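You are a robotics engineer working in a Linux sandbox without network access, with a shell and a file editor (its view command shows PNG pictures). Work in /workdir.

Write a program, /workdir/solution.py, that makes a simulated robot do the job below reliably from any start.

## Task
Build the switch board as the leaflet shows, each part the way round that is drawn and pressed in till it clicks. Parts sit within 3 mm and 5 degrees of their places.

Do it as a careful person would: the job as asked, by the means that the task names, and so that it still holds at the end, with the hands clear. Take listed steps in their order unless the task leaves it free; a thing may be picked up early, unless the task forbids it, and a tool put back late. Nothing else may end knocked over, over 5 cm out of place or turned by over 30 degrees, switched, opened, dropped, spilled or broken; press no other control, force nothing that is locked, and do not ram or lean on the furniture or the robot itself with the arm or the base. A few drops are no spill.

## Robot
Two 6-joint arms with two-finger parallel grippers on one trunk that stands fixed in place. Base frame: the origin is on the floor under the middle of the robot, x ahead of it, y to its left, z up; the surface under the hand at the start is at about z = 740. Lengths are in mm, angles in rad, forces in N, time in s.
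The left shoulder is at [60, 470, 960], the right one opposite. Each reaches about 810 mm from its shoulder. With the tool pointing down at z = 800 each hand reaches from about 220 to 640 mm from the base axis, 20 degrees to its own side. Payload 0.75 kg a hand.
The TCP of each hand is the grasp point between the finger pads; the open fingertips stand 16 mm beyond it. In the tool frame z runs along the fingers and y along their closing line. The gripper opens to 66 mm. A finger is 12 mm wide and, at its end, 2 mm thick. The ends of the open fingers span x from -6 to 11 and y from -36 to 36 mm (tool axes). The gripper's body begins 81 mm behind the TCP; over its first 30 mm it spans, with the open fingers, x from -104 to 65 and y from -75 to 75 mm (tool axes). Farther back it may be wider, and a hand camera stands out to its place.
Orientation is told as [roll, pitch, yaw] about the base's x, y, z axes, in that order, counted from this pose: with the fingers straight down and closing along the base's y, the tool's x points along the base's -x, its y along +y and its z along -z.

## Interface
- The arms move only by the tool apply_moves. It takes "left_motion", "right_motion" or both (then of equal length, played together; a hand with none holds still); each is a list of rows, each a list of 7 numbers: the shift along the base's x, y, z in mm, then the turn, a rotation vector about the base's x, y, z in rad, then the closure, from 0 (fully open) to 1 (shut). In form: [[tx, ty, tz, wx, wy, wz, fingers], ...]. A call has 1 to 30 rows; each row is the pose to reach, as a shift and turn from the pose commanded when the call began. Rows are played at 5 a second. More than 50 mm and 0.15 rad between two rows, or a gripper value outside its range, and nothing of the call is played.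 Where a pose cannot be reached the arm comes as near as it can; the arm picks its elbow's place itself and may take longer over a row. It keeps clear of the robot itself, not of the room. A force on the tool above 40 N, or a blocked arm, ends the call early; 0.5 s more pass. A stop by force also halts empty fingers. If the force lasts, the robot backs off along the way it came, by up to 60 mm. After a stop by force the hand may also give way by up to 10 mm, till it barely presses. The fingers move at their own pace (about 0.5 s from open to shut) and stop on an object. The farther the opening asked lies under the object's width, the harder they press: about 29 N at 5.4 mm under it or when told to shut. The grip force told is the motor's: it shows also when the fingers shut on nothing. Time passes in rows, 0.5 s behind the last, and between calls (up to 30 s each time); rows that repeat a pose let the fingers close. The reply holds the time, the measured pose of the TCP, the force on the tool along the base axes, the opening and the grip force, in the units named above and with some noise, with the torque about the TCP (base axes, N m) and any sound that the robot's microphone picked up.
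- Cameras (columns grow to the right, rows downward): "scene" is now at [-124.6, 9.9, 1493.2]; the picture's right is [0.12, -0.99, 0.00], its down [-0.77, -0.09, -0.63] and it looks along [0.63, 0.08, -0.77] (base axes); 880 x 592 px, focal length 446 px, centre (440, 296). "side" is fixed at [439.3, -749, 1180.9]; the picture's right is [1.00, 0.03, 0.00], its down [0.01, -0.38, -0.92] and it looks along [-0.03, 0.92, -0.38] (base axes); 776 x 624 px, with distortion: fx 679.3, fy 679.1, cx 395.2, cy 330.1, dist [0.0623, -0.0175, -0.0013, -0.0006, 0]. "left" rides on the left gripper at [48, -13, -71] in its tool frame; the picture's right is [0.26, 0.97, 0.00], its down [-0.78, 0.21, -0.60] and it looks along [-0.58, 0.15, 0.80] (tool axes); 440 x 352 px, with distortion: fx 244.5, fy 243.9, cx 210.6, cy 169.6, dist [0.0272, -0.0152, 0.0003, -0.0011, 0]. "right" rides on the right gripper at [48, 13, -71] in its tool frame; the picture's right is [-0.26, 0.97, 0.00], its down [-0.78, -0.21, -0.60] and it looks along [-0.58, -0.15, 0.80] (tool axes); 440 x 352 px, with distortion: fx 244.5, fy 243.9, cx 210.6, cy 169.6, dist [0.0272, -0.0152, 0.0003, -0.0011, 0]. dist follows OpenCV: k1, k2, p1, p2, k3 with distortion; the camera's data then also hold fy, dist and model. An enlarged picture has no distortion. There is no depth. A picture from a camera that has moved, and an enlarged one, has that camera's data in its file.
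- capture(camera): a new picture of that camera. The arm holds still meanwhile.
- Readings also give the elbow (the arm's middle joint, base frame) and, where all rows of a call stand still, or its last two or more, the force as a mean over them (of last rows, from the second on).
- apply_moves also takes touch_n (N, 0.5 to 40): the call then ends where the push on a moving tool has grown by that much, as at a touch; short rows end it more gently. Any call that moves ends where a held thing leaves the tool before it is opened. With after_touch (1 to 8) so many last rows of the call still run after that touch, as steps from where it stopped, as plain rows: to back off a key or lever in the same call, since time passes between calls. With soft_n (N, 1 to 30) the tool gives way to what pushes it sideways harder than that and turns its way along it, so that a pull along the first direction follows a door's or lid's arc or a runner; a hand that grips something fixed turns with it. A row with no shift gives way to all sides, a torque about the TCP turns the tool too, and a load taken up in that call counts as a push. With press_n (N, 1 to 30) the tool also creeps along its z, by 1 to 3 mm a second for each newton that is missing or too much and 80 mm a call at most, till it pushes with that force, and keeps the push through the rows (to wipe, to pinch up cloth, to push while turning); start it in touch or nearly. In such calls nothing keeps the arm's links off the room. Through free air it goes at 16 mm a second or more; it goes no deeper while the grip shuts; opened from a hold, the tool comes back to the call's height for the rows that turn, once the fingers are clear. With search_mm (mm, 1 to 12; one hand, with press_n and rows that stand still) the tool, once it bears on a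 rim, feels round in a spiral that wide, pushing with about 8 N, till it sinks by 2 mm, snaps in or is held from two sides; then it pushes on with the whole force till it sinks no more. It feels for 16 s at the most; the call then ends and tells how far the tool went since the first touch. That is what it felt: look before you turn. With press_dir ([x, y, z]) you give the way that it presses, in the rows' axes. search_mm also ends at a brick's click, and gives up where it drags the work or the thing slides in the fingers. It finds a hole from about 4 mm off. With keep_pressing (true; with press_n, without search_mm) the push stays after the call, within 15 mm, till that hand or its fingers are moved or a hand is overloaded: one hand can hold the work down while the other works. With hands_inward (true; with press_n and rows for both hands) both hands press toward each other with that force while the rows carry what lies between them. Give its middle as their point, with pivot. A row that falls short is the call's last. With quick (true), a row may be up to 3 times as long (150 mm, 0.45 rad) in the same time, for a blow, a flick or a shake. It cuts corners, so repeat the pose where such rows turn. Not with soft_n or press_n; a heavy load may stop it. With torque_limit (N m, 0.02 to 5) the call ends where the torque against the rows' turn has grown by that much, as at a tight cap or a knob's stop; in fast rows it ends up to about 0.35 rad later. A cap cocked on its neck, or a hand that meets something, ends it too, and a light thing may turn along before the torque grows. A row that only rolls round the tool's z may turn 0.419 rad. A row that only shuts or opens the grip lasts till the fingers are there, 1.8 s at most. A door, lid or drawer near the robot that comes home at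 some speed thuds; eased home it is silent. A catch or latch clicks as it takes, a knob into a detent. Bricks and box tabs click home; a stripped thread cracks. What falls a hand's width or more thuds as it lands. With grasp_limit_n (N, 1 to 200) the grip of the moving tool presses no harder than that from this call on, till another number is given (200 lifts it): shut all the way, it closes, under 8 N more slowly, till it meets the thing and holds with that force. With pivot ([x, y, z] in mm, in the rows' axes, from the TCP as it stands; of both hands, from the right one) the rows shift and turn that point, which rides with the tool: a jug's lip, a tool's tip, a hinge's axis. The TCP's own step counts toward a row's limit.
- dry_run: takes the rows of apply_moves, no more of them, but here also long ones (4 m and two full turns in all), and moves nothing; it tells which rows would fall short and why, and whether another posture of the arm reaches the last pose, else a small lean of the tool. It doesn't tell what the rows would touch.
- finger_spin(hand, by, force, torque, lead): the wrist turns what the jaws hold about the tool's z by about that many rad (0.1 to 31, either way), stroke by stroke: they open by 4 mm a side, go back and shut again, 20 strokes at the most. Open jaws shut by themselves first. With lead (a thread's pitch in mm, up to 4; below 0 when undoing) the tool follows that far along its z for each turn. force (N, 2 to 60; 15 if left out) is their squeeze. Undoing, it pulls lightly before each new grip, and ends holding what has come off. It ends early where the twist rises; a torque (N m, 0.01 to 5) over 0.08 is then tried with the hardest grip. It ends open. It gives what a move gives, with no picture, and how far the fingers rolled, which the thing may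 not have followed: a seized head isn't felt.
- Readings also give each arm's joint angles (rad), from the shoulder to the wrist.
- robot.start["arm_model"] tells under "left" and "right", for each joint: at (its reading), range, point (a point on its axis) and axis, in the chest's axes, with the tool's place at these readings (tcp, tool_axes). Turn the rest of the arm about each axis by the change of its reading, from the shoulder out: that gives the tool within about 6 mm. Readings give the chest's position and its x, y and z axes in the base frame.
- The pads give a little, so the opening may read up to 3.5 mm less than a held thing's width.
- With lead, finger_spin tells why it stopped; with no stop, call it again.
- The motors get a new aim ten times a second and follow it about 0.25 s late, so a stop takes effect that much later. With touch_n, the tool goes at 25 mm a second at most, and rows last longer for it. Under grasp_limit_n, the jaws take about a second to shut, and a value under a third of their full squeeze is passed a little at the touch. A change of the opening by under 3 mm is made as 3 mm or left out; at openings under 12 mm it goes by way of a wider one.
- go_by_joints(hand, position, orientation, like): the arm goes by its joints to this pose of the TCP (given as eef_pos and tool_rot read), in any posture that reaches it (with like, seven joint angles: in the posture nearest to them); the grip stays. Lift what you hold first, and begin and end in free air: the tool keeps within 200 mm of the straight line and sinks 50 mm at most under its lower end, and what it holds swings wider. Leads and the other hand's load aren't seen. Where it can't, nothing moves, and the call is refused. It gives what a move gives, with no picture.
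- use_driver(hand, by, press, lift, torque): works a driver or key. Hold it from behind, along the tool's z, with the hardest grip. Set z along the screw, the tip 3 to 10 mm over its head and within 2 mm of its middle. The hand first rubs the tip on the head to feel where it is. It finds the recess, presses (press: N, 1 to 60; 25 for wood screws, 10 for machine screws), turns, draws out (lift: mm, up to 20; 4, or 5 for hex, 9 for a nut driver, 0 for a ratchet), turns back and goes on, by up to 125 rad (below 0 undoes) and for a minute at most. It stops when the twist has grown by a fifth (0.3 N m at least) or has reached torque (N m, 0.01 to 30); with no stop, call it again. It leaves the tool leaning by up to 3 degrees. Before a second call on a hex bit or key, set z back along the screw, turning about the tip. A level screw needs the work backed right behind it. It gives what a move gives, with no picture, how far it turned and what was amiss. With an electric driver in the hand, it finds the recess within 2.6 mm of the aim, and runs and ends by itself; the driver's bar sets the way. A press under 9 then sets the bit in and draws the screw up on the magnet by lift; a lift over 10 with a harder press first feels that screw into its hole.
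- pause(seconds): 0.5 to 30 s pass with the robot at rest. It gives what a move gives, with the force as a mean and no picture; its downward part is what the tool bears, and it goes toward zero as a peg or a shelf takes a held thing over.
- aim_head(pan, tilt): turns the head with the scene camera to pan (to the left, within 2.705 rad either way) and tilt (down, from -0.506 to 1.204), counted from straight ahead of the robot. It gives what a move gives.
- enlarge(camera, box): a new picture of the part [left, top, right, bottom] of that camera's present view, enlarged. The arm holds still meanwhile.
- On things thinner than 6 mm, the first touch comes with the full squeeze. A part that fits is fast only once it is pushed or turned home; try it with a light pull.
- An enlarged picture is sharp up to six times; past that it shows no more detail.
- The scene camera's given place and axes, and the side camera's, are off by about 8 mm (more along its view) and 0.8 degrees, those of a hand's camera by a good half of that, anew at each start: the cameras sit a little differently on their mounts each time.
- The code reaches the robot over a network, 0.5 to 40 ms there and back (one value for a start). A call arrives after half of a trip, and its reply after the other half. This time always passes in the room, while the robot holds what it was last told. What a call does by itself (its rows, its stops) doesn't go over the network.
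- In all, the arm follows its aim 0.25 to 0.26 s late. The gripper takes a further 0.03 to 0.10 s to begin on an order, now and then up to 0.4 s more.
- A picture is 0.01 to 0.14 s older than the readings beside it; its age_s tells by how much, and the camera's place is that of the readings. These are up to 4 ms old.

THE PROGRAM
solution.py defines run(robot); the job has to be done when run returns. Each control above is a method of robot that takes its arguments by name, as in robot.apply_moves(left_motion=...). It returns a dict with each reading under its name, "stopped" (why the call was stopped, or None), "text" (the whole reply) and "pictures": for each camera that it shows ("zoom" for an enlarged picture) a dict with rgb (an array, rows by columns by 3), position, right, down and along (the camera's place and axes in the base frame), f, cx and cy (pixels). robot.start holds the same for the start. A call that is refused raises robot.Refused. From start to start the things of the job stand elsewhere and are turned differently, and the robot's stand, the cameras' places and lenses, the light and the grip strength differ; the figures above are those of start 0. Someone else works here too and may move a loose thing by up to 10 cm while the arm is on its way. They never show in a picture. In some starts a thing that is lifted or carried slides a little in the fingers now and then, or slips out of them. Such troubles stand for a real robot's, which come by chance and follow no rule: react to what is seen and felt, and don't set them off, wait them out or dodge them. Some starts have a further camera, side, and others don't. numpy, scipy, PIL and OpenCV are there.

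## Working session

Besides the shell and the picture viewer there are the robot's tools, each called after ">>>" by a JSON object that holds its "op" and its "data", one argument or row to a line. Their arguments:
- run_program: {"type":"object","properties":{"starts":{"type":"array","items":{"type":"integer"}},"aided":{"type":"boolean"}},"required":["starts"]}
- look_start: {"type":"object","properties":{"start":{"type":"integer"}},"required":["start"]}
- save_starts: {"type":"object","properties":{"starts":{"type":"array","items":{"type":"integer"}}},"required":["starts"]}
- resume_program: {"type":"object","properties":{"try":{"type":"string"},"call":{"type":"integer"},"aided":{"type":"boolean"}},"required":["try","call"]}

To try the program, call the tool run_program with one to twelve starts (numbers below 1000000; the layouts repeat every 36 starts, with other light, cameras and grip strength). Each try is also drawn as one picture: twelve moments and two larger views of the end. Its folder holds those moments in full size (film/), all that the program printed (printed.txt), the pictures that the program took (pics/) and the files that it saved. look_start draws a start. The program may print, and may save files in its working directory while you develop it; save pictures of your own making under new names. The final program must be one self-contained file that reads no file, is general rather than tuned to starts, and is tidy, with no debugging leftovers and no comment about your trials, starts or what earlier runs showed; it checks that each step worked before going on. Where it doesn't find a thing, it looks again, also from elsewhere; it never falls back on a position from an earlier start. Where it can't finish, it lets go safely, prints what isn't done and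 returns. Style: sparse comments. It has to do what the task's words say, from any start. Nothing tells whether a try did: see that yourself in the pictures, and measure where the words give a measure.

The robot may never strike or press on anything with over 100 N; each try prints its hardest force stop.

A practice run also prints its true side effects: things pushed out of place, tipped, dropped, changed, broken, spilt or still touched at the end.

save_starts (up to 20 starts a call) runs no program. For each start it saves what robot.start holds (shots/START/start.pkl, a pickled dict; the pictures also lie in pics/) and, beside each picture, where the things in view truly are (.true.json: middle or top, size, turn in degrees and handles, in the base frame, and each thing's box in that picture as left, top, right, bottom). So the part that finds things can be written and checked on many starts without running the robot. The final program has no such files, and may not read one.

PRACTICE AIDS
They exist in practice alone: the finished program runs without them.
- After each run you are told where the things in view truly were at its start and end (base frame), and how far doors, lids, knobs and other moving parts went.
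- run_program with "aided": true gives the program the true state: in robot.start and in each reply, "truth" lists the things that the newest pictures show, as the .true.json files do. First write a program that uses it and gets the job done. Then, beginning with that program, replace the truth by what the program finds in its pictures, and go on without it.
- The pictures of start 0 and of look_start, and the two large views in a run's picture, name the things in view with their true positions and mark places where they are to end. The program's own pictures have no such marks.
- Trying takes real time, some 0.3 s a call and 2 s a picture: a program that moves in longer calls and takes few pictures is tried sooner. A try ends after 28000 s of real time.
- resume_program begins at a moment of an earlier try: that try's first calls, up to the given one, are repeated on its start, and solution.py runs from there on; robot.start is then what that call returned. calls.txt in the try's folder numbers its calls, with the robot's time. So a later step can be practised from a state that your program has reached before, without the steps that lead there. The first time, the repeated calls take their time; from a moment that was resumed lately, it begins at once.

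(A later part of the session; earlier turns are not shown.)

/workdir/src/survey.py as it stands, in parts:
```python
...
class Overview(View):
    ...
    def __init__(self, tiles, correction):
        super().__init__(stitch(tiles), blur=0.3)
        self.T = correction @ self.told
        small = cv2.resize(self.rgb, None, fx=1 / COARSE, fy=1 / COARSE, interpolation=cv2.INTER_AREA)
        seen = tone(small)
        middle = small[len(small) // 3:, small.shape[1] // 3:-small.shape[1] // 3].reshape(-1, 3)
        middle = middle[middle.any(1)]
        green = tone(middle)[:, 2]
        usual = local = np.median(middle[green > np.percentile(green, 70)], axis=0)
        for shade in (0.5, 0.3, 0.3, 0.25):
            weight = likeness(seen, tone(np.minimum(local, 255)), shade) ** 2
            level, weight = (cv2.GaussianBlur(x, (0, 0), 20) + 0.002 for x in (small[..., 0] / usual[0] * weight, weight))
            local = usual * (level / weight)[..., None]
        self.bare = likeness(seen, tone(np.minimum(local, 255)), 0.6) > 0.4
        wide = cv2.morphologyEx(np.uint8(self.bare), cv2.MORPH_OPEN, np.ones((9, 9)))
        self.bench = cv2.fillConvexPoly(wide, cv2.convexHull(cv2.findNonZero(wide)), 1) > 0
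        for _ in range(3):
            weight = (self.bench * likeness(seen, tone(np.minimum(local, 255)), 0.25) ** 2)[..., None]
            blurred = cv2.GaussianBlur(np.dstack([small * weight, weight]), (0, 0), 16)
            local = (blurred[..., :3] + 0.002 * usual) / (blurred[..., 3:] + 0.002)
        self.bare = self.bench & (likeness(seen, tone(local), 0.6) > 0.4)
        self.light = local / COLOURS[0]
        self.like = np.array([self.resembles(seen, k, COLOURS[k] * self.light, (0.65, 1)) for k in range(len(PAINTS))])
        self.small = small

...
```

```bash
cd /workdir && export OMP_NUM_THREADS=1 OPENBLAS_NUM_THREADS=1 && sed -i 's/middle\[green > np.percentile(green, 70)\]/middle[green >= np.percentile(green, 70)]/' src/survey.py && sh mk.sh && (python fake.py 13 s > tmp/f13.txt 2>&1 &) ; cd /workdir; (OMP_NUM_THREADS=1 OPENBLAS_NUM_THREADS=1 python fake.py 22 s > tmp/f22.txt 2>&1 &) ; cat src/geom.py src/arm.py
```

```text
import collections
import copy
import functools
import itertools

import cv2
import numpy as np
from scipy.optimize import linear_sum_assignment
from scipy.spatial import ConvexHull
from scipy.spatial.transform import Rotation

BENCH_Z = 740.0
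BATTEN_Z = BENCH_Z + 14
X, Y, Z = np.eye(3)


# ---------------------------------------------------------------- poses

def pose(shift=(0, 0, 0), turn=(0, 0, 0)):
    T = np.eye(4)
    T[:3, :3] = cv2.Rodrigues(np.array(turn, float))[0]
    T[:3, 3] = shift
    return T


def flat(x, y, z, yaw=0.0):
    return pose((x, y, z), (0, 0, yaw))


def raised(T, height):
    return pose(height * Z) @ T


def inv(T):
    out = np.eye(4)
    out[:3, :3] = T[:3, :3].T
    out[:3, 3] = -T[:3, :3].T @ T[:3, 3]
    return out


def apply(T, points):
    return np.asarray(points, float) @ T[:3, :3].T + T[:3, 3]


def rotvec(T):
    return Rotation.from_matrix(T[:3, :3]).as_rotvec()


def twist(T):
    return np.r_[T[:3, 3], rotvec(T)]


def yaw_of(T):
    return np.arctan2(T[1, 0] - T[0, 1], T[0, 0] + T[1, 1])


def tilt_of(T):
    return np.arccos(np.clip(T[2, 2], -1, 1))


def wrap(angle, period=2 * np.pi):
    return (angle + period / 2) % period - period / 2


def norm(v):
    return np.linalg.norm(v, axis=-1)


def unit(v):
    return v / np.maximum(norm(v), 1e-9)[..., None]
from kin import *


# ---------------------------------------------------------------- one arm

DOWN = pose(turn=np.pi * Y)
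JOINT_STIFFNESS = np.array([43, 265, 227, 78, 37, 10.4]) * 1000.0
JOINT_SAG = np.array([23.3, 6.07, 2.58, 12.5, 26.2, 96]) / 1e6
JOINT_SLACK = np.array([2.5, 11, 5, 2.2, 4, 2.5]) / 1000
HAND_WEIGHT, ELBOW_WEIGHT = 5.8, 3.3
SHIFTS = np.mgrid[-5:5.1:0.25, -5:5.1:0.25, -9:1.1:0.25].reshape(3, -1).T
LEANS = np.array([pose(turn=turn / 70) for turn in sorted(np.mgrid[-7:8, -7:8, :1].reshape(3, -1).T, key=norm)])
FIRST_DOUBT = np.diag(np.repeat([0.035, 0.035, 12, 0.015, 1, 0.008], 3) ** 2)


class Setback(Exception):
    """A step did not work out and has to be tried afresh."""


class Listener:
    """Passes calls on to the robot, and counts the parts that were heard to click in and not to pop out again."""

    def __init__(self, robot):
        self.robot, self.start, self.clicks = robot, robot.start, 0

    def call(self, control, **arguments):
        try:
            reply = getattr(self.robot, control)(**arguments)
        except self.robot.Refused as refusal:
            raise Setback(f'{control} was refused: {refusal}')
        for line in reply['text'].splitlines():
            if line.startswith('heard'):
                self.clicks += line.count('snap') - line.count('pop')
                print('   ', line)  # DEV
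        CLOCK[0] = reply.get('time_s', CLOCK[0])  # DEV
        return reply


def gap(goal, T, point=(0, 0, 0)):
    """Shift of a point and turn, both along the base axes, that take T to goal."""
    return np.r_[apply(goal, point) - apply(T, point), rotvec(goal @ inv(T))]


def between(A, B, share):
    T = pose(turn=share * rotvec(B @ inv(A))) @ A
    T[:3, 3] = A[:3, 3] + share * (B - A)[:3, 3]
    return T


class Arm:
    """Moves one arm in true poses: learns its calibration errors and takes up the slack in its joints."""

    def __init__(self, robot, side):
        self.robot, self.side = robot, side
        self.errors, self.doubt, self.parked = np.zeros(18), FIRST_DOUBT, False
        self.read(robot.start)
        self.anchor()
        self.closure = 1 - min(self.opening, 66) / 66
        self.camera = View(robot.start['pictures'][side])
        self.told_mount = inv(forward(side, self.q)) @ self.camera.told
        self.mount, self.mount_score = self.told_mount, 0.3

    def read(self, reply):
        self.q = np.delete(reply[self.side + '_joint angles'], 2)
        T = pose(reply[self.side + '_eef_pos'], Rotation.from_euler('xyz', reply[self.side + '_tool_rot']).as_rotvec())
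        self.sharpen(T @ DOWN)
        self.opening = reply[self.side + '_opening']
        self.force = np.array(reply[self.side + '_contact_force'])

    def sharpen(self, T):
        """Refines the rounded joint readings with a reading of the tool's pose."""
        scale = np.repeat([0.15, 0.0007], 3)
        A = np.vstack([jacobian(self.side, self.q) / scale[:, None], np.eye(6) / 0.0015])
        miss = np.r_[gap(T, forward(self.side, self.q)) / scale, np.zeros(6)]
        self.q = self.q + np.linalg.lstsq(A, miss, rcond=None)[0]

    def tool_at(self, q):
        e = self.errors
        foot = pose(shoulder(self.side))
        return foot @ pose(e[6:9], e[9:12]) @ inv(foot) @ forward(self.side, q + e[:6]) @ pose(e[12:15], e[15:])

    def solve(self, T):
        """Joint readings for true tool poses, and the spare reach."""
        e = self.errors
        foot = pose(shoulder(self.side))
        local = foot @ inv(pose(e[6:9], e[9:12])) @ inv(foot) @ T @ inv(pose(e[12:15], e[15:]))
        q, spare = inverse(self.side, local, Q_HIGH[1] + e[1])
        return q - e[:6], spare

    def solve_near(self, T, like):
        q = self.solve(T)[0] + self.errors[:6]
        postures = [posture - self.errors[:6] for posture in (q, np.r_[q[:3], q[3] + np.pi, -q[4], q[5] + np.pi])]
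        return like + min((wrap(posture - like) for posture in postures), key=lambda change: np.abs(change).sum())

    @property
    def tool(self):
        return self.tool_at(self.q)

    def sensitivity(self):
        T, base = self.tool, np.eye(6)
        base[:3, 3:] = np.cross(np.eye(3), T[:3, 3] - shoulder(self.side)).T
        return np.c_[jacobian(self.side, self.q + self.errors[:6]), base, np.kron(np.eye(2), T[:3, :3])]

    def learn(self, true_tool, cov):
        """Updates the joint, base and tool errors from one measured pose of the tool."""
        prior = self.errors
        for _ in range(3):
            H = self.sensitivity()
            gain = self.doubt @ H.T @ np.linalg.inv(H @ self.doubt @ H.T + cov + np.diag(np.repeat([0.6, 0.003], 3) ** 2))
            self.errors = prior + gain @ (gap(true_tool, self.tool) + H @ (self.errors - prior))
        self.doubt = self.doubt - gain @ H @ self.doubt + 2e-4 * FIRST_DOUBT

    def give(self, q):
        """How far the joints sag under the arm's weight, and how far friction keeps them behind their aim."""
        torque = -HAND_WEIGHT * jacobian(self.side, q, -145 * Z)[2]
        torque[1] += ELBOW_WEIGHT * (UPPER_ARM[0] * np.cos(q[1]) + UPPER_ARM[2] * np.sin(q[1]))
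        slack = JOINT_SLACK.copy()
        slack[1] += 1e-6 * abs(torque[1])
        return torque * JOINT_SAG, slack

    def anchor(self):
        self.aim, self.way = self.q - self.give(self.q)[0], np.zeros(6)

    def follow(self, path, opening=None, force=(0, 0, 0), free=True, **options):
        """Plays a list of joint targets, each led by sag and slack and by the spring of the given force."""
        if opening is not None:
            self.closure = float(np.clip(1 - opening / 66, 0, 1))
        aims, before = [], self.q
        for q in path:
            moving = np.abs(q - before) > 0.001
            self.way, before = np.where(moving, np.sign(q - before), self.way), np.where(moving, q, before)
            sag, slack = self.give(q)
            spring = np.array(force, float) @ jacobian(self.side, q, TIP)[:3] / JOINT_STIFFNESS
            aims.append(np.clip(q - sag + self.way * slack + spring, Q_LOW, Q_HIGH))
        rows = []
        for a, b in zip([self.aim] + aims, aims):
            for count in itertools.count(int(np.abs(b - a).max() / 0.25) + 1):
                line = np.linspace(a, b, count + 1)
                poses = [forward(self.side, q) for q in line]
                steps = np.array([gap(B, A) for A, B in zip(poses, poses[1:])])
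                if norm(steps[:, :3]).max() < 45 and norm(steps[:, 3:]).max() < 0.145:
                    break
            rows += list(line[1:])
        last = norm(steps[-1, :3]) + 200 * norm(steps[-1, 3:])
        rows += rows[-1:] * (4 if last > 12 else 2 if last > 2 else 1)
        start = self.q
        for k in range(0, len(rows), 30):
            origin = forward(self.side, self.aim)
            self.aim = rows[k:k + 30][-1]
            self.play([gap(forward(self.side, q), origin) for q in rows[k:k + 30]], **options)
        LOG.append(dict(side=self.side, goal=path[-1], aim=self.aim, way=self.way, q=self.q, start=start, free=free, tool=self.tool, force=self.force, push=force, tag=TAG[0]))  # DEV
        if free:
            self.correct_aim(start)

    def correct_aim(self, start):
        """Corrects the reckoned aim of the motors by where the joints came to rest in free air."""
        sag, slack = self.give(self.q)
        lead = self.aim + sag - self.q
        moved = (self.q - start) * self.way > 0.002
        self.aim = self.aim + 0.6 * (np.where(moved, np.sign(self.way) * slack, np.clip(lead, -slack, slack)) - lead)

    def play(self, rows, **options):
        motion = [[*map(float, row), self.closure] for row in rows]
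        reply = self.robot.call('apply_moves', **{self.side + '_motion': motion}, **options)
        self.read(reply)
        if reply['stopped'] or 'out of reach' in reply['text']:
            self.anchor()
            raise Setback(reply['stopped'] or 'a pose was out of reach')

    def line(self, start, goal, step=30.0):
        """Joint targets on the straight way from the given joint angles to a tool pose."""
        A = self.tool_at(start)
        miss = gap(goal, A)
        count = int(max(norm(miss[:3]) / step, norm(miss[3:]) / 0.12)) + 1
        path = [start]
        for k in range(count):
            path.append(self.solve_near(between(A, goal, (k + 1) / count), path[-1]))
        return path[1:]

    def move(self, goal, step=30.0, **options):
        self.follow(self.line(self.q, goal, step), **options)

    def lift(self, height, step=8.0):
        self.move(raised(self.tool, height), step)

    def within_reach(self, goal, pivot):
        """Leans a tool pose about a point by as little as brings it within reach."""
        leaning = pose(pivot) @ LEANS @ pose(-pivot) @ goal
        reached = self.solve(leaning)[1] > 2.5
        if not reached.any():
            raise Setback('the place is out of reach with this grip')
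        return leaning[reached.argmax()]

    def shift(self, point, wanted, free):
        """Moves a point of the tool by a few mm. Turns are too coarse for that, and so is turning the shoulder back."""
        start, (sag, slack) = self.q, self.give(self.q)
        per_mm = np.linalg.pinv(jacobian(self.side, self.aim))[:, :3]
        lead = self.aim + sag - start + SHIFTS @ per_mm.T
        miss = wanted - (lead - np.clip(lead, -slack, slack)) @ jacobian(self.side, start + self.errors[:6], point)[:3].T
        best = np.argmin(miss ** 2 @ (1, 1, 0.5) + SHIFTS ** 2 @ (0.02, 0.02, 0) - 1000 * np.minimum(lead[:, 1], 0))
        self.aim, self.way = self.aim + per_mm @ SHIFTS[best], np.clip(lead[best] / slack, -1, 1)
        before = apply(self.tool, point)  # DEV
        self.play([np.r_[SHIFTS[best], 0, 0, 0]] * 2)
        LOG.append(dict(side=self.side, shift=SHIFTS[best], wanted=wanted, expected=wanted - miss[best], got=apply(self.tool, point) - before, lead=lead[best].copy(), aim=self.aim, q=self.q, start=start, free=free, tool=self.tool, force=self.force, tag=TAG[0]))  # DEV
        if free:
            self.correct_aim(start)

    def sink(self, point, goal, rim):
        """Lowers a point of the tool to a place step by step, and tells whether it got there.

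        From the height of the rim on, it expects a touch and gives way to the sides."""
        stalls, at = 0, apply(self.tool, point)
        while stalls < 2 and at[2] > goal[2] + 0.6:
            wanted = (goal - at) * (at[2] > rim - 1)
            wanted[2] = -min(np.clip((at[2] - rim) / 2.5, 1.8, 4), at[2] - goal[2] + 0.3)
            self.shift(point, wanted, at[2] + wanted[2] > rim + 2)
            before, at = at, apply(self.tool, point)
            stalls = stalls + 1 if before[2] - at[2] < 0.4 else 0
            if TAG[0] == 'insert': print('   sink', (at - (*goal[:2], rim)).round(1))  # DEV
        return at[2] < goal[2] + 1.2

    def push(self, over, force):
        """Bears down with a force at the height where the tool stands, on the vertical through a pose."""
        target = raised(over, gap(self.tool, over, TIP)[2] - 0.7)
        self.follow([self.solve_near(target, self.q)], force=-force * Z, free=False)

    def grip(self, opening, **options):
        self.closure = float(np.clip(1 - opening / 66, 0, 1))
        self.play(np.zeros((2, 6)), **options)

    def look(self, things=(), margin=5):
        """A picture of the hand camera's whole view, or enlarged on some things."""
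        size = self.camera.size
        half = middle = size / 2
        if things:
            self.camera.T = self.tool @ self.mount
            points = np.vstack([apply(T, lattice(shape.low - margin, shape.high + margin)) for shape, T in things])
            pixels = np.clip(self.camera.project(points), 0, size)
            half = max((np.ptp(pixels, axis=0) / size).max(), 0.2) * size / 2
            middle = np.clip((pixels.min(0) + pixels.max(0)) / 2, half, size - half)
        box = np.r_[middle - half, middle + half].tolist()
        view = View(self.robot.call('enlarge', camera=self.side, box=box)['pictures']['zoom'])
        view.rgb *= np.clip(200 / np.percentile(view.rgb[::4, ::4], 98), 1, 1.7)
        self.sharpen(view.told @ inv(self.told_mount))
        view.T = self.tool @ self.mount
        mask(view, fingers(self.tool, self.opening), 2)
        LOG.append(dict(side=self.side, pic=1, T=view.T, tool=self.tool, q=self.q, opening=self.opening, tag=TAG[0], time=CLOCK[0]))  # DEV
        return view

    def calibrate_camera(self):
        """Finds the true mount of the hand camera from the outline of the open fingers."""
        view = self.look()
        view.hidden[:] = 0
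        whole, ends = ([finger(side, length, self.opening) for side in (-1, 1)] for length in (70, 36))
        tool, shape = flat(0, 0, 1000) @ DOWN, Shape(*whole).tracing(*ends)
        view.T = tool @ self.told_mount
        fit = max((search(view, [(shape, np.eye(4))], pose(depth * view.T[:3, 2]) @ tool, np.repeat([8, 0.006], 3), 55)
                   for depth in (-16, -8, 0, 8, 16)), key=lambda f: f.score)
        print('camera', self.side, round(fit.score, 2))  # DEV
        if fit.score > self.mount_score:
            self.mount, self.mount_score = inv(fit.T) @ view.T, fit.score

    def locate(self, things, held=()):
        """Takes a picture, and learns from the known things in it where the hand truly is."""
        view = self.look()
        mask(view, fingers(self.tool, self.opening) + list(held))
        H, pivot = self.sensitivity(), pose(self.tool[:3, 3])
        for doubt, least in ((self.doubt, 0.3), (self.doubt + 0.1 * FIRST_DOUBT, 0.45)):
            spread = H @ doubt @ H.T + np.diag(np.repeat([1.5, 0.007], 3) ** 2)
            sigma = 1.5 * np.sqrt(np.diag(spread))
            reach = np.clip(2.5 * norm(sigma[:3]), 10, 80)
            fit = search(view, placed(inv(pivot), things), pivot, sigma, reach, count=2 + int(reach / 10))
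            seen = pivot @ inv(fit.T) @ self.tool
            miss = gap(seen, self.tool)
            print('locate', self.side, round(fit.score, 2), fit.count, round(reach), miss[:3].round(1), np.degrees(miss[3:]).round(1))  # DEV
            if fit.score > least and fit.count > 60 and miss @ np.linalg.solve(spread + 4 * fit.cov, miss) < 30:
                self.doubt = doubt
                self.learn(seen, 4 * fit.cov)
                break
        view.T = self.tool @ self.mount
        mask(view, fingers(self.tool, self.opening), 2)
        LOG[-1]['after'] = self.tool  # DEV
        return view


LOG, TAG, CLOCK = [], [None], [0]  # DEV
def dump(): import pickle; pickle.dump(LOG, open('log.pkl', 'wb'))  # DEV
```

```bash
cd /workdir && cat src/world.py src/plan.py
```

```text
from survey import *


# ---------------------------------------------------------------- what lies where

CELL, MAP_CORNER = 2.0, np.array([-100.0, -900.0])
MAP = MAP_CORNER + CELL * np.moveaxis(np.mgrid[:550, :900], 0, -1)
SIDES_UP = [pose(turn=np.pi / 2 * axis) for axis in (0 * X, X, -X, Y, -Y, 2 * X)]


def cell_of(points):
    index = ((points[..., :2] - np.float32(MAP_CORNER)) / CELL + 0.5).astype(np.int32)
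    return np.clip(index[..., 0], 0, len(MAP) - 1) * MAP.shape[1] + np.clip(index[..., 1], 0, MAP.shape[1] - 1)


def stances(shape, sides_up, count, span=2 * np.pi, floor=BENCH_Z):
    """Poses in which a shape stands on the floor, with its middle over the origin."""
    standing = [pose(np.r_[-apply(side, shape.middle)[:2], floor - apply(side, shape.corners)[:, 2].min()]) @ side
                for side in sides_up]
    if 0 <= shape.low[2] < 1:
        standing[0][2, 3] = floor
    return [flat(0, 0, 0, k * span / count) @ T for T in standing for k in range(count)]


def heights(solids):
    """Map of the tops of convex solids."""
    layer = np.full(MAP.shape[:2], BENCH_Z, np.float32)
    for points in sorted(solids, key=lambda p: p[:, 2].max()):
        outline = cv2.convexHull(np.int32(16 * (points[:, 1::-1] - MAP_CORNER[::-1]) / CELL))
        cv2.fillConvexPoly(layer, outline, float(points[:, 2].max()), shift=4)
    return layer


def room_in(free):
    return CELL * cv2.distanceTransform(np.uint8(free), cv2.DIST_L2, 5)


class Terrain:
    """The heights of everything on the bench but one thing."""

    def __init__(self, world, but=None):
        solids = [apply(T, solid) for shape, T in solids_of(world.things, [but]) for solid in shape.solids]
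        self.bench, self.known = world.bench, heights(solids)
        self.height = np.maximum(world.clutter, self.known)
        self.widened = {margin: grow(self.height, int(margin / CELL)) for margin in (0, 4, 12)}

    def clearance(self, points, margin):
        """Least height of each set of points over whatever lies within the margin of them."""
        return (points[..., 2] - self.widened[margin].take(cell_of(points))).min(-1)

    def free_places(self, thing, sides_up):
        """Poses in which a thing could be set down for a new grip."""
        floor = BATTEN_Z if thing.large else BENCH_Z
        room = room_in(self.bench & (self.known == BENCH_Z) & (self.height <= floor))
        size = thing.shape.high - thing.shape.low
        merit = np.minimum(room, thing.shape.radius + 35) - 0.05 * norm(MAP - (350, 0))
        merit[(room < size[:2].min() / 2 + 5) | (MAP[..., 0] > (680 if thing.large else 560))] = -np.inf
        x, y = np.meshgrid(*np.linspace(thing.shape.low, thing.shape.high, 15).T[:2])
        footprint = np.r_[np.c_[x.ravel(), y.ravel(), 0 * x.ravel()], thing.shape.corners]
        places = []
        for _ in range(20):
            if merit.max() > -np.inf:
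                spot = MAP.reshape(-1, 2)[merit.argmax()]
                merit[norm(MAP - spot) < (30 if thing.large else 60)] = -np.inf
                places += [flat(*spot, 0) @ T for T in stances(thing.shape, sides_up, 16, floor=floor)]
        return [T for T in places if room.take(cell_of(apply(T, footprint))).min() > (4 if thing.large else 10)]


class World:
    """The box, the parts and the clutter, in axes that are levelled on the box."""

    def __init__(self):
        self.things, self.fitted = [], []
        self.correction, self.scenery, self.mirages = np.eye(4), 0, []

    @property
    def loose(self):
        return [thing for thing in self.things if thing not in self.fitted]

    def missing(self):
        kinds = ['box'] + [step.kind for step in STEPS]
        for thing in self.things:
            kinds.remove(thing.kind)
        return sorted(kinds, key=lambda kind: -SHAPES[kind].radius)

    def forget(self, thing):
        """Drops a thing that a closer look did not show."""
        self.things.remove(thing)
        self.mirages.append(thing)

    def survey(self, tiles):
        """Brings the places of the loose parts and the clutter up to date from the head's pictures."""
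        view = Overview(tiles, self.correction)
        first = not self.things
        if first:
            self.find_box(view)
        for thing in self.loose:
            seen = view.examine(thing.kind, thing.T, (3, 3, 1, 0.02, 0.02, 0.1), solids_of(self.things, [thing]))
            if seen.quality > max(0.18, 0.7 * thing.quality):
                thing.T = seen.T
            else:
                self.things.remove(thing)
        if not first:
            self.find_in_board(view)
        changed = cv2.blur(np.float32(norm(view.small - self.scenery) > 25), (5, 5)) > 0.4
        self.find_parts(view, SIDES_UP[:1] if first else SIDES_UP, changed)
        self.map_clutter(view)
        if not self.missing():
            self.scenery = view.small * ~view.covered(solids_of(self.things), 2)[..., None]
        return view

    def find_large(self, view, kind, floor, sigma):
        others = solids_of(self.things)
        where = cv2.blur(np.float32(view.bench & ~view.bare), (40, 40)) > 0.4
        turns = stances(SHAPES[kind], SIDES_UP[:1], 24, (2 if kind == 'box' else 1) * np.pi, floor)
        found = [Thing(kind, None)]
        for T in view.guesses(SHAPES[kind], turns, where, 4):
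            for start in (T, self.resting(view, SHAPES[kind], T))[:2 if others else 1]:
                if best_of(found).quality < 0.45:
                    found += view.identify([kind], view.examine(kind, start, sigma, others).T, sigma, others)
        return [thing for thing in [best_of(found)] if thing.quality > (0.13 if kind == 'box' else 0.3)]

    def find_box(self, view):
        sigma = (10, 10, 10, 0.02, 0.02, 0.2)
        found = self.find_large(view, 'box', BENCH_Z, sigma)
        if not found:
            raise Setback('the box is not in sight')
        box = found[0]
        for _ in range(3):
            level = flat(*box.T[:2, 3], BENCH_Z, yaw_of(box.T))
            self.correction = level @ inv(box.T) @ self.correction
            view.T = self.correction @ view.told
            box = view.examine('box', level, sigma, [])
        box.T = level
        self.things, self.fitted = [box], [box]

    def resting(self, view, shape, T):
        """Slides a pose on the bench along the line of sight onto whatever large thing is in the way."""
        eye, middle = view.T[:3, 3], apply(T, shape.middle)
        rays = unit(apply(T, shape.corners) - eye)
        depth, _, normal, owner = cast(solids_of(t for t in self.things if t.large or t in self.fitted), eye, rays)
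        level = np.where((owner >= 0) & (normal[:, 2] > 0.8), eye[2] + depth * rays[:, 2], BENCH_Z)
        rise = np.percentile(level, 80 if shape.radius > 60 else 50) - BENCH_Z
        return pose(rise * (eye - middle) / (eye - middle)[2]) @ T

    def find_in_board(self, view):
        """Looks for the missing parts in and on their own places."""
        for step in STEPS:
            seat, others = self.things[0].T @ step.place, solids_of(self.things)
            taken = any(thing.kind == step.kind and norm((thing.T - seat)[:2, 3]) < 15 for thing in self.things)
            if step.kind in self.missing() and not taken:
                seen = best_of([view.examine(step.kind, raised(seat, height), (3, 3, 2, 0.05, 0.05, 0.05), others)
                                for height in (2, step.entry / 2, step.entry)])
                if seen.quality > 0.3:
                    self.things.append(seen)

    def find_parts(self, view, sides_up, where):
        for kind in self.missing():
            if SHAPES[kind].radius > 60:
                self.things += self.find_large(view, kind, BATTEN_Z, (10, 10, 15, 0.08, 0.08, 0.2))
        kinds = [kind for kind in self.missing() if SHAPES[kind].radius < 60]
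        twice = [a for a, b in itertools.combinations(self.mirages, 2) if norm(a.middle - b.middle) < 8]
        where = where & ~view.covered(solids_of(twice), 3)
        where &= (grow(view.bench, 7) > 0) & (cv2.blur(np.float32(view.bare), (5, 5)) < 0.6)
        where &= (grow(view.bare | view.covered(solids_of(self.things), 0), 25) > 0) & view.unexplained(solids_of(self.things))
        upright = len(sides_up) == 1
        turns = {kind: stances(SHAPES[kind], sides_up, 12, np.pi) for kind in kinds}
        sigma = (5, 5, 1, 0.005, 0.005, 0.2) if upright else (4, 4, 4, 0.15, 0.15, 0.15)
        settle = (lambda shape, T: T) if upright else (lambda shape, T: self.resting(view, shape, T))
        self.things += view.detect(kinds, turns, sigma, where, solids_of(self.things), settle)

    def map_clutter(self, view):
        """Estimates the heights of all that is not part of the job from its width."""
        pixels = (view.project(np.dstack([MAP, np.full(MAP.shape[:2], BENCH_Z + 5)])) + 0.5) / COARSE - 0.5

        def on_map(marks):
            return cv2.remap(np.uint8(marks), np.float32(pixels), None, cv2.INTER_NEAREST)

        strange = on_map(view.bench & ~view.bare & ~view.covered(solids_of(self.things), 2))
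        strange = cv2.morphologyEx(strange, cv2.MORPH_OPEN, np.ones((4, 4)))
        self.bench = room_in(on_map(view.bench)) > 15
        height = np.maximum(2.2 * grow(room_in(strange), 8), 22)
        wooden = cv2.blur(np.float32(on_map(view.like[PAINTS.index('pine')] > 0.3)), (11, 11)) > 0.1
        self.clutter = np.where(strange & self.bench, np.where(wooden & (height < 36), BATTEN_Z, BENCH_Z + height), BENCH_Z)
        for thing in self.loose:
            if thing.large:
                corners = apply(thing.T, thing.shape.corners)
                under = grow(heights([corners]), 4) > BENCH_Z
                self.clutter[under] = np.clip(corners[:, 2].min(), BENCH_Z + 1, BATTEN_Z)
        self.clutter[MAP[..., 0] < 160] = 835
        for side in SIDES:
            self.clutter[norm(MAP - shoulder(side)[:2]) < 110] = 1000
from world import *


# ---------------------------------------------------------------- choosing grips

HOVER = 35.0
REGRIP_COST = 1.0
TILTS = np.radians([-55, -48, -44, -40, -30, -15, 0, 15, 30, 40, 48, 55, 62])
Handle = collections.namedtuple('Handle', 'x y heading width z room cost skew', defaults=[None])


def handles(kind):
    """Pairs of faces or corners to hold. Room is the free length along faces, skew the offset of corners on the pads."""
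    across = np.pi / 2
    if kind == 'frame':
        return ([Handle(0, 0, across, 11.4, 2.5, 45, 0)] +
                [Handle(x, y, across, 18.1, -3.7, 8, 1) for x, y in ((74, 67.5), (74, 0), (-74, 0))] +
                [Handle(x, y, 0, 13.9, -3.7, 8, 1.2) for x in (-ROW, ROW) for y in (-95, 95)])
    if kind == 'cover':
        return ([Handle(0, y, across, 43.9, -3.5, 0, 0.3) for y in (-16, 16)] +
                [Handle(77.5, y, across, 19, -3.5, 12, 0.5 + y / 200) for y in (0, 67.5)] +
                [Handle(-77.5, y, across, 19, -3.5, 0, 0.6) for y in (-15, 15)] +
                [Handle(x, y, 0, 15.3, -3.5, 0, 0.8 if min(x, y) > 0 else 1.1) for x in (-ROW, ROW) for y in (-98.3, 98.3)])
    if kind == 'knob':
        return [Handle(0, 0, 0, 29, 3.5, 0, 0, 0)]
    length, width = (SHAPES[kind].high - SHAPES[kind].low)[:2]
    z = 8.5 if 'link' in kind else 10.5 if kind == 'fuse carrier' else 21
    found = [Handle(0, 0, 0, width, z, max(length / 2 - 9, 0), 0.1 * (width > length + 5)),
             Handle(0, 0, across, length, z, max(width / 2 - 9, 0), 0.1 * (length > width + 5))]
    diagonal = np.hypot(length, width)
    for side, (twisted, cost) in itertools.product((-1, 1), ((0, 2.5), (0.14, 3.7), (0.27, 6)) if diagonal < 56 else [(0, 4)]):
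        heading = side * (np.arctan2(length, width) + twisted * np.sign(width - length))
        found.append(Handle(0, 0, heading, diagonal * np.cos(twisted), z - 5 * twisted, 0, cost, diagonal / 2 * twisted))
    return found


class Grip:
    """A pose of the tool in a part's axes."""

    def __init__(self, tool, width, cost, by_corners):
        self.tool, self.width, self.cost, self.by_corners = tool, width, cost, by_corners
        self.opening, self.squeeze = min(width + 10, 66), 9 if by_corners else 200
        self.fingers, self.hand = apply(tool, finger_points(self.opening)), apply(tool, HAND_POINTS)


@functools.cache
def grips(kind):
    shape, found = SHAPES[kind], []
    for x, y, heading, width, z, room, cost, skew in handles(kind):
        by_corners = skew is not None and kind != 'knob'
        from_below = [] if by_corners or shape.radius > 60 else np.radians([-135, 135])
        for tilt, turn, slide in itertools.product([*TILTS, *from_below], (0, np.pi), {0, room, -room}):
            if slide * tilt <= 0 and (skew or 0) <= 10 * np.sin(tilt) ** 2:
                ahead = slide if skew is None else np.sign(tilt) * (6 * np.sin(tilt) ** 2 + 0.8 * skew)
                height = z + (5 * abs(np.sin(tilt)) if abs(tilt) < 2 else 2)
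                tip = apply(flat(x, y, height, heading + turn), ahead * X)
                price = cost + 0.3 * abs(slide) / max(room, 13) + 0.25 * tilt ** 2
                found.append(Grip(hand(tip, heading + turn, tilt), width, price, by_corners))
    return [grip for grip in found if shape.distance(grip.fingers).min() > 1 and shape.distance(grip.hand).min() > 6]


def blindness(shape, grip):
    """Near 1 where the hand's camera sees a held part only from above, and so can hardly tell how it leans."""
    eye = apply(grip.tool, CAMERA)
    beside = np.maximum(np.abs(eye[:2]) - shape.high[:2], 0)
    return np.exp(-5 * norm(beside) / max(eye[2] - shape.high[2], 1)) * (shape.radius < 60)


def sameness(tools, tried):
    """How much each tool pose is like those that were tried."""
    return sum(np.exp(-np.square(np.array(tools) - T)[:, :3, :3].sum((1, 2)) / 0.3) for T in tried)


def strain(arm, tools):
    """How awkward each tool pose is for an arm; infinite where it, or the way down to it, is out of reach."""
    q, spare = arm.solve(np.array([tools, raised(tools, HOVER)]))
    spare = spare.min(0)
    margin = np.minimum(q - Q_LOW, Q_HIGH - q)[..., 3:].min((0, -1))
    margin = np.minimum(margin, np.minimum(q[..., 4] - 0.25, 2.8 - q[..., 2]).min(0))
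    cost = 4 * np.exp(-np.maximum(spare, 0) / 9) + np.exp(-np.maximum(margin, 0) / 0.12) + 0.06 * q[0, ..., 3] ** 2
    return np.where((spare > 3) & (margin > 0.05) & (np.abs(q[0] - q[1]).max(-1) < 0.5), cost, np.inf)


def crowding(terrain, fingers, body):
    """How near the fingers and the hand come to other things; infinite where they would touch."""
    free = (terrain.clearance(fingers, 0) > 0.5) & (terrain.clearance(body, 4) > 5)
    near = np.clip(-terrain.clearance(fingers, 4) / 4, 0, 1) + np.clip(1 - terrain.clearance(body, 12) / 14, 0, 1.5)
    return np.where(free, 0.7 * near, np.inf)


def hold_costs(arms, terrain, poses, options):
    """Cost of holding a part at each pose with each arm and grip."""
    poses = np.array(poses)
    costs = np.stack([strain(arm, poses[:, None] @ np.array([grip.tool for grip in options])) for arm in arms], 1)
    for k, grip in enumerate(options):
        rows = np.flatnonzero(np.isfinite(costs[..., k]).any(1))
        turns, shifts = np.float32(poses[rows, :3, :3].transpose(0, 2, 1)), np.float32(poses[rows, None, :3, 3])
        points = (np.float32(p) @ turns + shifts for p in (grip.fingers, grip.hand))
        costs[rows, :, k] += crowding(terrain, *points)[:, None] + grip.cost / 2
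    return costs.reshape(len(poses), -1)


class Transfer:
    """The next carry on the cheapest way of a thing to its seat: there at once, or to a place for a new grip."""

    def __init__(self, arms, terrain, thing, seat, step, regrip=True):
        options, turns = grips(thing.kind), symmetries(thing.kind)
        leans = [np.eye(4)] + [pose(turn=0.07 * np.array([np.cos(a), -np.sin(a), 0])) for a in np.linspace(0, np.pi, 5) if not thing.large]
        goals = [seat @ lean @ turn for lean in leans for turn in turns]
        starts = [thing.T @ turn for turn in turns]
        taking = hold_costs(arms, terrain, starts, options)
        high, low = (hold_costs(arms, terrain, raised(goals, share * step.release), options) for share in (1, 0.7))
        risk = (0.4 + 0.8 * len(step.failed_grips)) * np.array([blindness(thing.shape, grip) for grip in options])
        risk += sameness([grip.tool for grip in options], step.failed_grips)
        leaving = np.minimum(high + 0.8, low) + np.tile(risk, len(arms))
        leaving[len(turns):] += 1.5
        goals, final = goals[:len(turns)] * len(leans), len(goals)
        if regrip and (taking.min(0) + leaving.min(0)).min() > leaving.min() + REGRIP_COST + 0.4:
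            places = terrain.free_places(thing, SIDES_UP[:1] if tilt_of(thing.T) < 0.6 else SIDES_UP[:5])
            if places:
                holding, onward = hold_costs(arms, terrain, places, options), leaving.min(0)
                for _ in range(3):
                    staging = holding + (holding + onward).min(1, keepdims=True) + REGRIP_COST
                    onward = np.minimum(onward, staging.min(0))
                goals, leaving = goals + places, np.vstack([leaving, staging])
        total = taking.min(0) + leaving.min(0)
        best = total.argmin()
        self.thing, self.cost, self.terrain = thing, total[best], terrain
        self.arm, self.grip = arms[best // len(options)], options[best % len(options)]
        self.start, self.goal = starts[taking[:, best].argmin()], goals[leaving[:, best].argmin()]
        self.final = leaving[:, best].argmin() < final

    def refuge(self):
        """A place to set the thing down when it cannot go to its goal."""
        places = self.terrain.free_places(self.thing, SIDES_UP[:1 if tilt_of(self.start) < 0.6 else 6])
        places = [T for T in places if norm((T - self.goal)[:2, 3]) > 50]
        costs = hold_costs([self.arm], self.terrain, places, [self.grip]) if places else np.inf
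        return self.start if self.thing.upright or np.isinf(np.min(costs)) else places[costs.argmin()]


def pressing_poses(kind):
    """Tool poses in a part's axes that push on it evenly, each with its opening."""
    top = {'frame': 11.7, 'cover': 0, 'regulator': 28.4, 'switch': 29.4, 'bell push': 31.5}.get(kind, SHAPES[kind].high[2])
    for heading, tilt in itertools.product(np.arange(24) * np.pi / 12, TILTS):
        along_x, along_y = abs(np.sin(heading)) + 1e-6, abs(np.cos(heading)) + 1e-6
        spread = {'regulator': 11, 'fuse base': min(17.5 / along_x, 8 / along_y), 'cover': 14.5 / along_x}.get(kind, 0)
        if spread < 30:
            tip = apply(flat(0, 0, top + 5 * abs(np.sin(tilt)), heading), 5 * np.cos(tilt) * np.sign(tilt) * X)
            yield hand(tip, heading, tilt), max(2 * spread - 1.4, 0), tilt ** 2 + 0.1 * tilt + 0.8 * (kind == 'fuse base' and spread * along_x < 16)


def plan_press(arms, terrain, step, seat):
    """The arm, the tool pose in the part's axes and the opening that suit best to press a part home."""
    tools, openings, costs = map(np.array, zip(*pressing_poses(step.kind)))
    placed_tools = raised(seat, 2) @ tools
    tips = np.array([apply(raised(T, 1), finger_points(opening)) for T, opening in zip(placed_tools, openings)])
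    costs += crowding(terrain, tips, np.array([apply(T, HAND_POINTS) for T in placed_tools]))
    costs += 1.5 * sameness(tools, step.presses)
    totals = np.array([costs + strain(arm, placed_tools) + 3 * np.exp(-np.maximum(spare, 0) / 15)
                       + 0.1 * np.abs(q - arm.q).max(1) + 0.6 * arm.parked
                       for arm in arms for q, spare in [arm.solve(placed_tools)]])
    if np.isinf(totals.min()):
        raise Setback(f'no hand can press the {step.kind}')
    which, best = divmod(totals.argmin(), len(tools))
    return arms[which], tools[best], openings[best]


def route(arm, terrain, goal, points):
    """Joint targets that lift the hand, take it across at the lowest safe level and lower it to the goal."""
    for level in range(790, 1090, 20):
        start, end = (raised(T, max(0, level - apply(T, TIP)[2])) for T in (arm.tool, goal))
        rise, over = arm.line(arm.q, start), arm.solve(end)[0]
        across = np.linspace(rise[-1], over, int(np.abs((over - rise[-1]) * (2, 2, 1.5, 1, 1, 1)).max() / 0.13) + 2)
        tips = np.array([apply(arm.tool_at(q), TIP) for q in across])
        dip = np.maximum(np.linspace(*tips[[0, -1], 2], len(tips)) - tips[:, 2], 0)
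        across[:, 1] -= dip / norm(tips[:, :2] - shoulder(arm.side)[:2])
        room = terrain.clearance(np.array([apply(arm.tool_at(q), points) for q in across]), 12)
        if room.min() > 12:
            corners = [[q, q] if apply(T, TIP)[2] < level - 5 else [] for q, T in ((rise[-1], arm.tool), (over, goal))]
            return rise + corners[0] + list(across[1:]) + corners[1] + arm.line(over, goal, 22)
    raise Setback('there is no free way for the hand')
```

```bash
cd /workdir && cat src/parts.py
```

```text
from track import *


# ---------------------------------------------------------------- the kit
# Axes of every part as it sits in the board: x to the back, y to the left, z up.

def ring(paint, length, width, hole_length, hole_width, z0, z1, x=0.0, y=0.0):
    ends = [block(paint, (length - hole_length) / 2, width, z0, z1, x + s * (length + hole_length) / 4, y)
            for s in (-1, 1)]
    sides = [block(paint, length, (width - hole_width) / 2, z0, z1, x, y + s * (width + hole_width) / 4)
             for s in (-1, 1)]
    return ends + sides


def body(width):
    return block('black', 39.2, width, 1, 17.7)


def module(paint, slots=1):
    return [block(paint, 44.45, PITCH * slots - 0.7, 17.45, 28.45, rounding=0.75), body(PITCH * slots - 4.3)]


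def rocker(paint):
    profile = ((0, 27), (0, 29.4), (19.95, 32), (20.55, 27))
    return module(paint) + [Solid(paint, np.array([(s * x, y, z) for x, z in profile for y in (-9, 9)])) for s in (-1, 1)]


def link(paint):
    screws = [disc('grey', 5, 21, 22.8, 0, 8.5 * k) for k in range(-2, 3)]
    return [block(paint, 14, 50, -0.2, 14.9, rounding=1.2), block('brass', 8.8, 43.8, 14.9, 21, rounding=0.3)] + screws


def regulator():
    dots = [disc('mark', 2.4, 27, 28.6, 18.5 * np.cos(a), 18.5 * np.sin(a), sides=6) for a in np.arange(8) * np.pi / 4]
    return module('white', 2) + dots + [disc('grey', 6, 28, 34.5), disc('grey', 6, 34.5, 38.5, top=2.6)]


def grid_frame():
    solids = ring('steel', 166, 204, 129.8, 176.2, -4, 0)
    solids += [block('steel', 50.2, 204, -4, 0), block('grey', 11.4, 119.5, 0, 11.7)]
    for x, ribs in ((ROW, (2, 1, -1, -2, -3)), (-ROW, (3, 2, 1, -1, -2, -3))):
        solids += [block('steel', 41, 3.8, -4, 0, x, k * PITCH) for k in ribs]
    return solids


def back_box():
    solids = ring('wood', 166, 204, 152.3, 190.3, 9.6, 51.7) + [block('wood', 166, 204, 5, 9.6), block('pine', 194, 232, 0, 5)]
    for paint, y in (('blue', 45), ('green', -45)):
        solids += ring(paint, 21.3, 57.4, 15, 51, 9.6, 16.4, 0, y)
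    for sx, sy in itertools.product((-1, 1), repeat=2):
        solids += [block('pine', 44, 13, 5, 21, sx * 74.5, sy * 109), block('pine', 13, 44, 5, 21, sx * 90, sy * 93.5)]
    return solids


ROW, PITCH = 45.0, 22.5
PIN_HOLES = [disc('mark', 8.5, 27, 28.6, 11.1)] + [disc('mark', 6.2, 27, 28.6, -8.9, y) for y in (-9.5, 9.5)]
SHAPES = {
    'box': Shape(*back_box()),
    'frame': Shape(*grid_frame()),
    'cover': Shape(*ring('beige', 174, 212, 136.1, 181.4, -7, 0), *ring('beige', 43.9, 190, 13.9, 121.7, -7, 0)),
    'neutral link': Shape(*link('blue')),
    'earth link': Shape(*link('green')),
    'outlet': Shape(*module('white', 2), *PIN_HOLES),
    'regulator': Shape(*regulator()),
    'switch': Shape(*rocker('white')),
    'bell push': Shape(*rocker('beige'), disc('blue', 12, 28, 31.5)),
    'neon': Shape(*module('white'), block('red', 27.9, 13.8, 27, 29.9, rounding=0.4)),
    'aerial outlet': Shape(*module('grey'), disc('brass', 9.55, 28, 32.9), disc('mark', 6, 32, 33.7)),
    'fuse base': Shape(*ring('slate', 44.45, 21.8, 26.4, 10.4, 17.45, 28.5), body(18.2)),
    'fuse carrier': Shape(block('orange', 32, 14, 7.35, 19.3, rounding=1.5), block('grey', 25.9, 9.8, 0.7, 8)),
    'knob': Shape(disc('knob', 29.35, 0, 13.7, sides=24, top=28.6), disc('mark', 7, -0.1, 1)),
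}
TELLTALES = {
    'outlet': SHAPES['outlet'].tracing(*PIN_HOLES),
    'regulator': SHAPES['regulator'].tracing(body(40.7)),
    'frame': SHAPES['frame'].tracing(block('steel', 41, 3.8, -4, 0, -ROW, -3 * PITCH)),
}
FAMILIES = [{'outlet', 'regulator'}, {'switch', 'neon', 'aerial outlet', 'bell push'}]


class Thing:
    def __init__(self, kind, T):
        self.kind, self.shape, self.T = kind, SHAPES[kind], T
        self.large, self.quality = self.shape.radius > 60, 0.0

    @property
    def middle(self):
        return apply(self.T, self.shape.middle)

    @property
    def upright(self):
        """Whether it stands on the bench the way up that it sits in the board."""
        return tilt_of(self.T) < 0.1 and self.T[2, 3] < (BATTEN_Z + 10 if self.large else BENCH_Z + 3)

    def distance(self, point):
        return self.shape.distance(apply(inv(self.T), [point]))[0]


def solids_of(things, but=()):
    return [(thing.shape, thing.T) for thing in things if thing not in but]


def look_alikes(kind):
    """Turns of a part that only small details tell apart."""
    quarters = {'outlet': (0, 1, 2, 3), 'regulator': (0, 1), 'frame': (0, 2)}.get(kind, (0,))
    return [flat(0, 0, 0, k * np.pi / 2) for k in quarters]


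def telltale_score(view, kind, T, others):
    """How well the details show that tell a part's way round."""
    marks = [(TELLTALES[kind], np.eye(4))]
    return Fit([view], marks, T, np.repeat([0.02, 0.0002], 3), others, reaches=(3,), spacing=2).score


def symmetries(kind):
    count = {'outlet': 1, 'frame': 1, 'knob': 24}.get(kind, 2)
    return [flat(0, 0, 0, k * 2 * np.pi / count) for k in range(count)]


class Step:
    """A place in the board. Entry and release are the heights over it at which the part engages and is let go."""

    def __init__(self, stage, kind, x, y, z, entry, release):
        self.stage, self.kind, self.place, self.entry, self.release = stage, kind, flat(x, y, z), entry, release
        self.thing, self.tries, self.failed_grips, self.presses = None, 0, (), ()


FRAME_Z = 55.7


def slot(stage, kind, row, column):
    return Step(stage, kind, row * ROW, column * PITCH, FRAME_Z - 17.4, 17.4, 12)


BACK, FRONT = 1, -1
STEPS = [
    Step(2, 'neutral link', 0, 45, 9.6, 6.8, 2), Step(2, 'earth link', 0, -45, 9.6, 6.8, 2),
    Step(3, 'frame', 0, 0, FRAME_Z, 7, 2),
    slot(4, 'outlet', BACK, 0), slot(4, 'outlet', BACK, 3), slot(4, 'regulator', FRONT, 0),
    slot(5, 'switch', BACK, 1.5), slot(5, 'switch', BACK, -1.5), slot(5, 'switch', FRONT, 2.5),
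    slot(5, 'switch', FRONT, 3.5), slot(5, 'switch', FRONT, -1.5), slot(5, 'switch', FRONT, -3.5),
    slot(6, 'fuse base', BACK, -2.5), slot(6, 'neon', BACK, -3.5),
    slot(6, 'aerial outlet', FRONT, -2.5), slot(6, 'bell push', FRONT, 1.5),
    Step(7, 'fuse carrier', ROW, -2.5 * PITCH, FRAME_Z + 3.7, 7.3, 3), Step(7, 'knob', -ROW, 0, FRAME_Z + 11.2, 8, 3),
    Step(8, 'cover', 0, 0, FRAME_Z + 7, 11.7, 12),
]


# ---------------------------------------------------------------- the gripper

TIP, CAMERA = np.array([3.4, 0.0, 16.2]), np.array([48.0, 0.0, -71.0])


def finger(side, length, opening=0.0):
    return Solid('black', np.array([TIP + (x, side * (opening / 2 + y), -d) for d in (0, length)
                                    for x in (5.05 + 0.199 * d, -5.05 - 0.35 * d) for y in (0.098 * d, 1.42 + 0.454 * d)]))


FINGERS = {side: Shape(finger(side, 70)) for side in (-1, 1)}


def fingers(tool, opening):
    return [(shape, tool @ pose(side * opening / 2 * Y)) for side, shape in FINGERS.items()]


def finger_points(opening):
    depths = np.r_[0:24:3, 24:70:7]
    return np.array([TIP + (x, side * (opening / 2 + y), -d) for side in (-1, 1) for d in depths
                     for x in (5.05 + 0.199 * d, 0, -5.05 - 0.35 * d) for y in (0.098 * d, 1.42 + 0.454 * d)])


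def lattice(low, high):
    return np.array(list(itertools.product(*(np.linspace(a, b, int((b - a) / 17) + 2) for a, b in zip(low, high)))))


HAND_POINTS = np.vstack([lattice(low, high) for low, high in (
    ((-27, -75, -100), (15, 75, -83)), ((30, -21, -80), (54, 21, -66)), ((50, -21, -92), (65, 21, -79)),
    ((-105, -26, -110), (-60, 26, -94)), ((-117, -26, -130), (-102, 26, -114)), ((-30, -33, -230), (30, 33, -180)))])


def hand(tip, heading, tilt):
    """Tool pose with the fingertips at a point, pointing down but for a tilt toward the heading."""
    return flat(*tip, heading) @ pose(turn=(np.pi - tilt) * Y) @ pose(-TIP)
```

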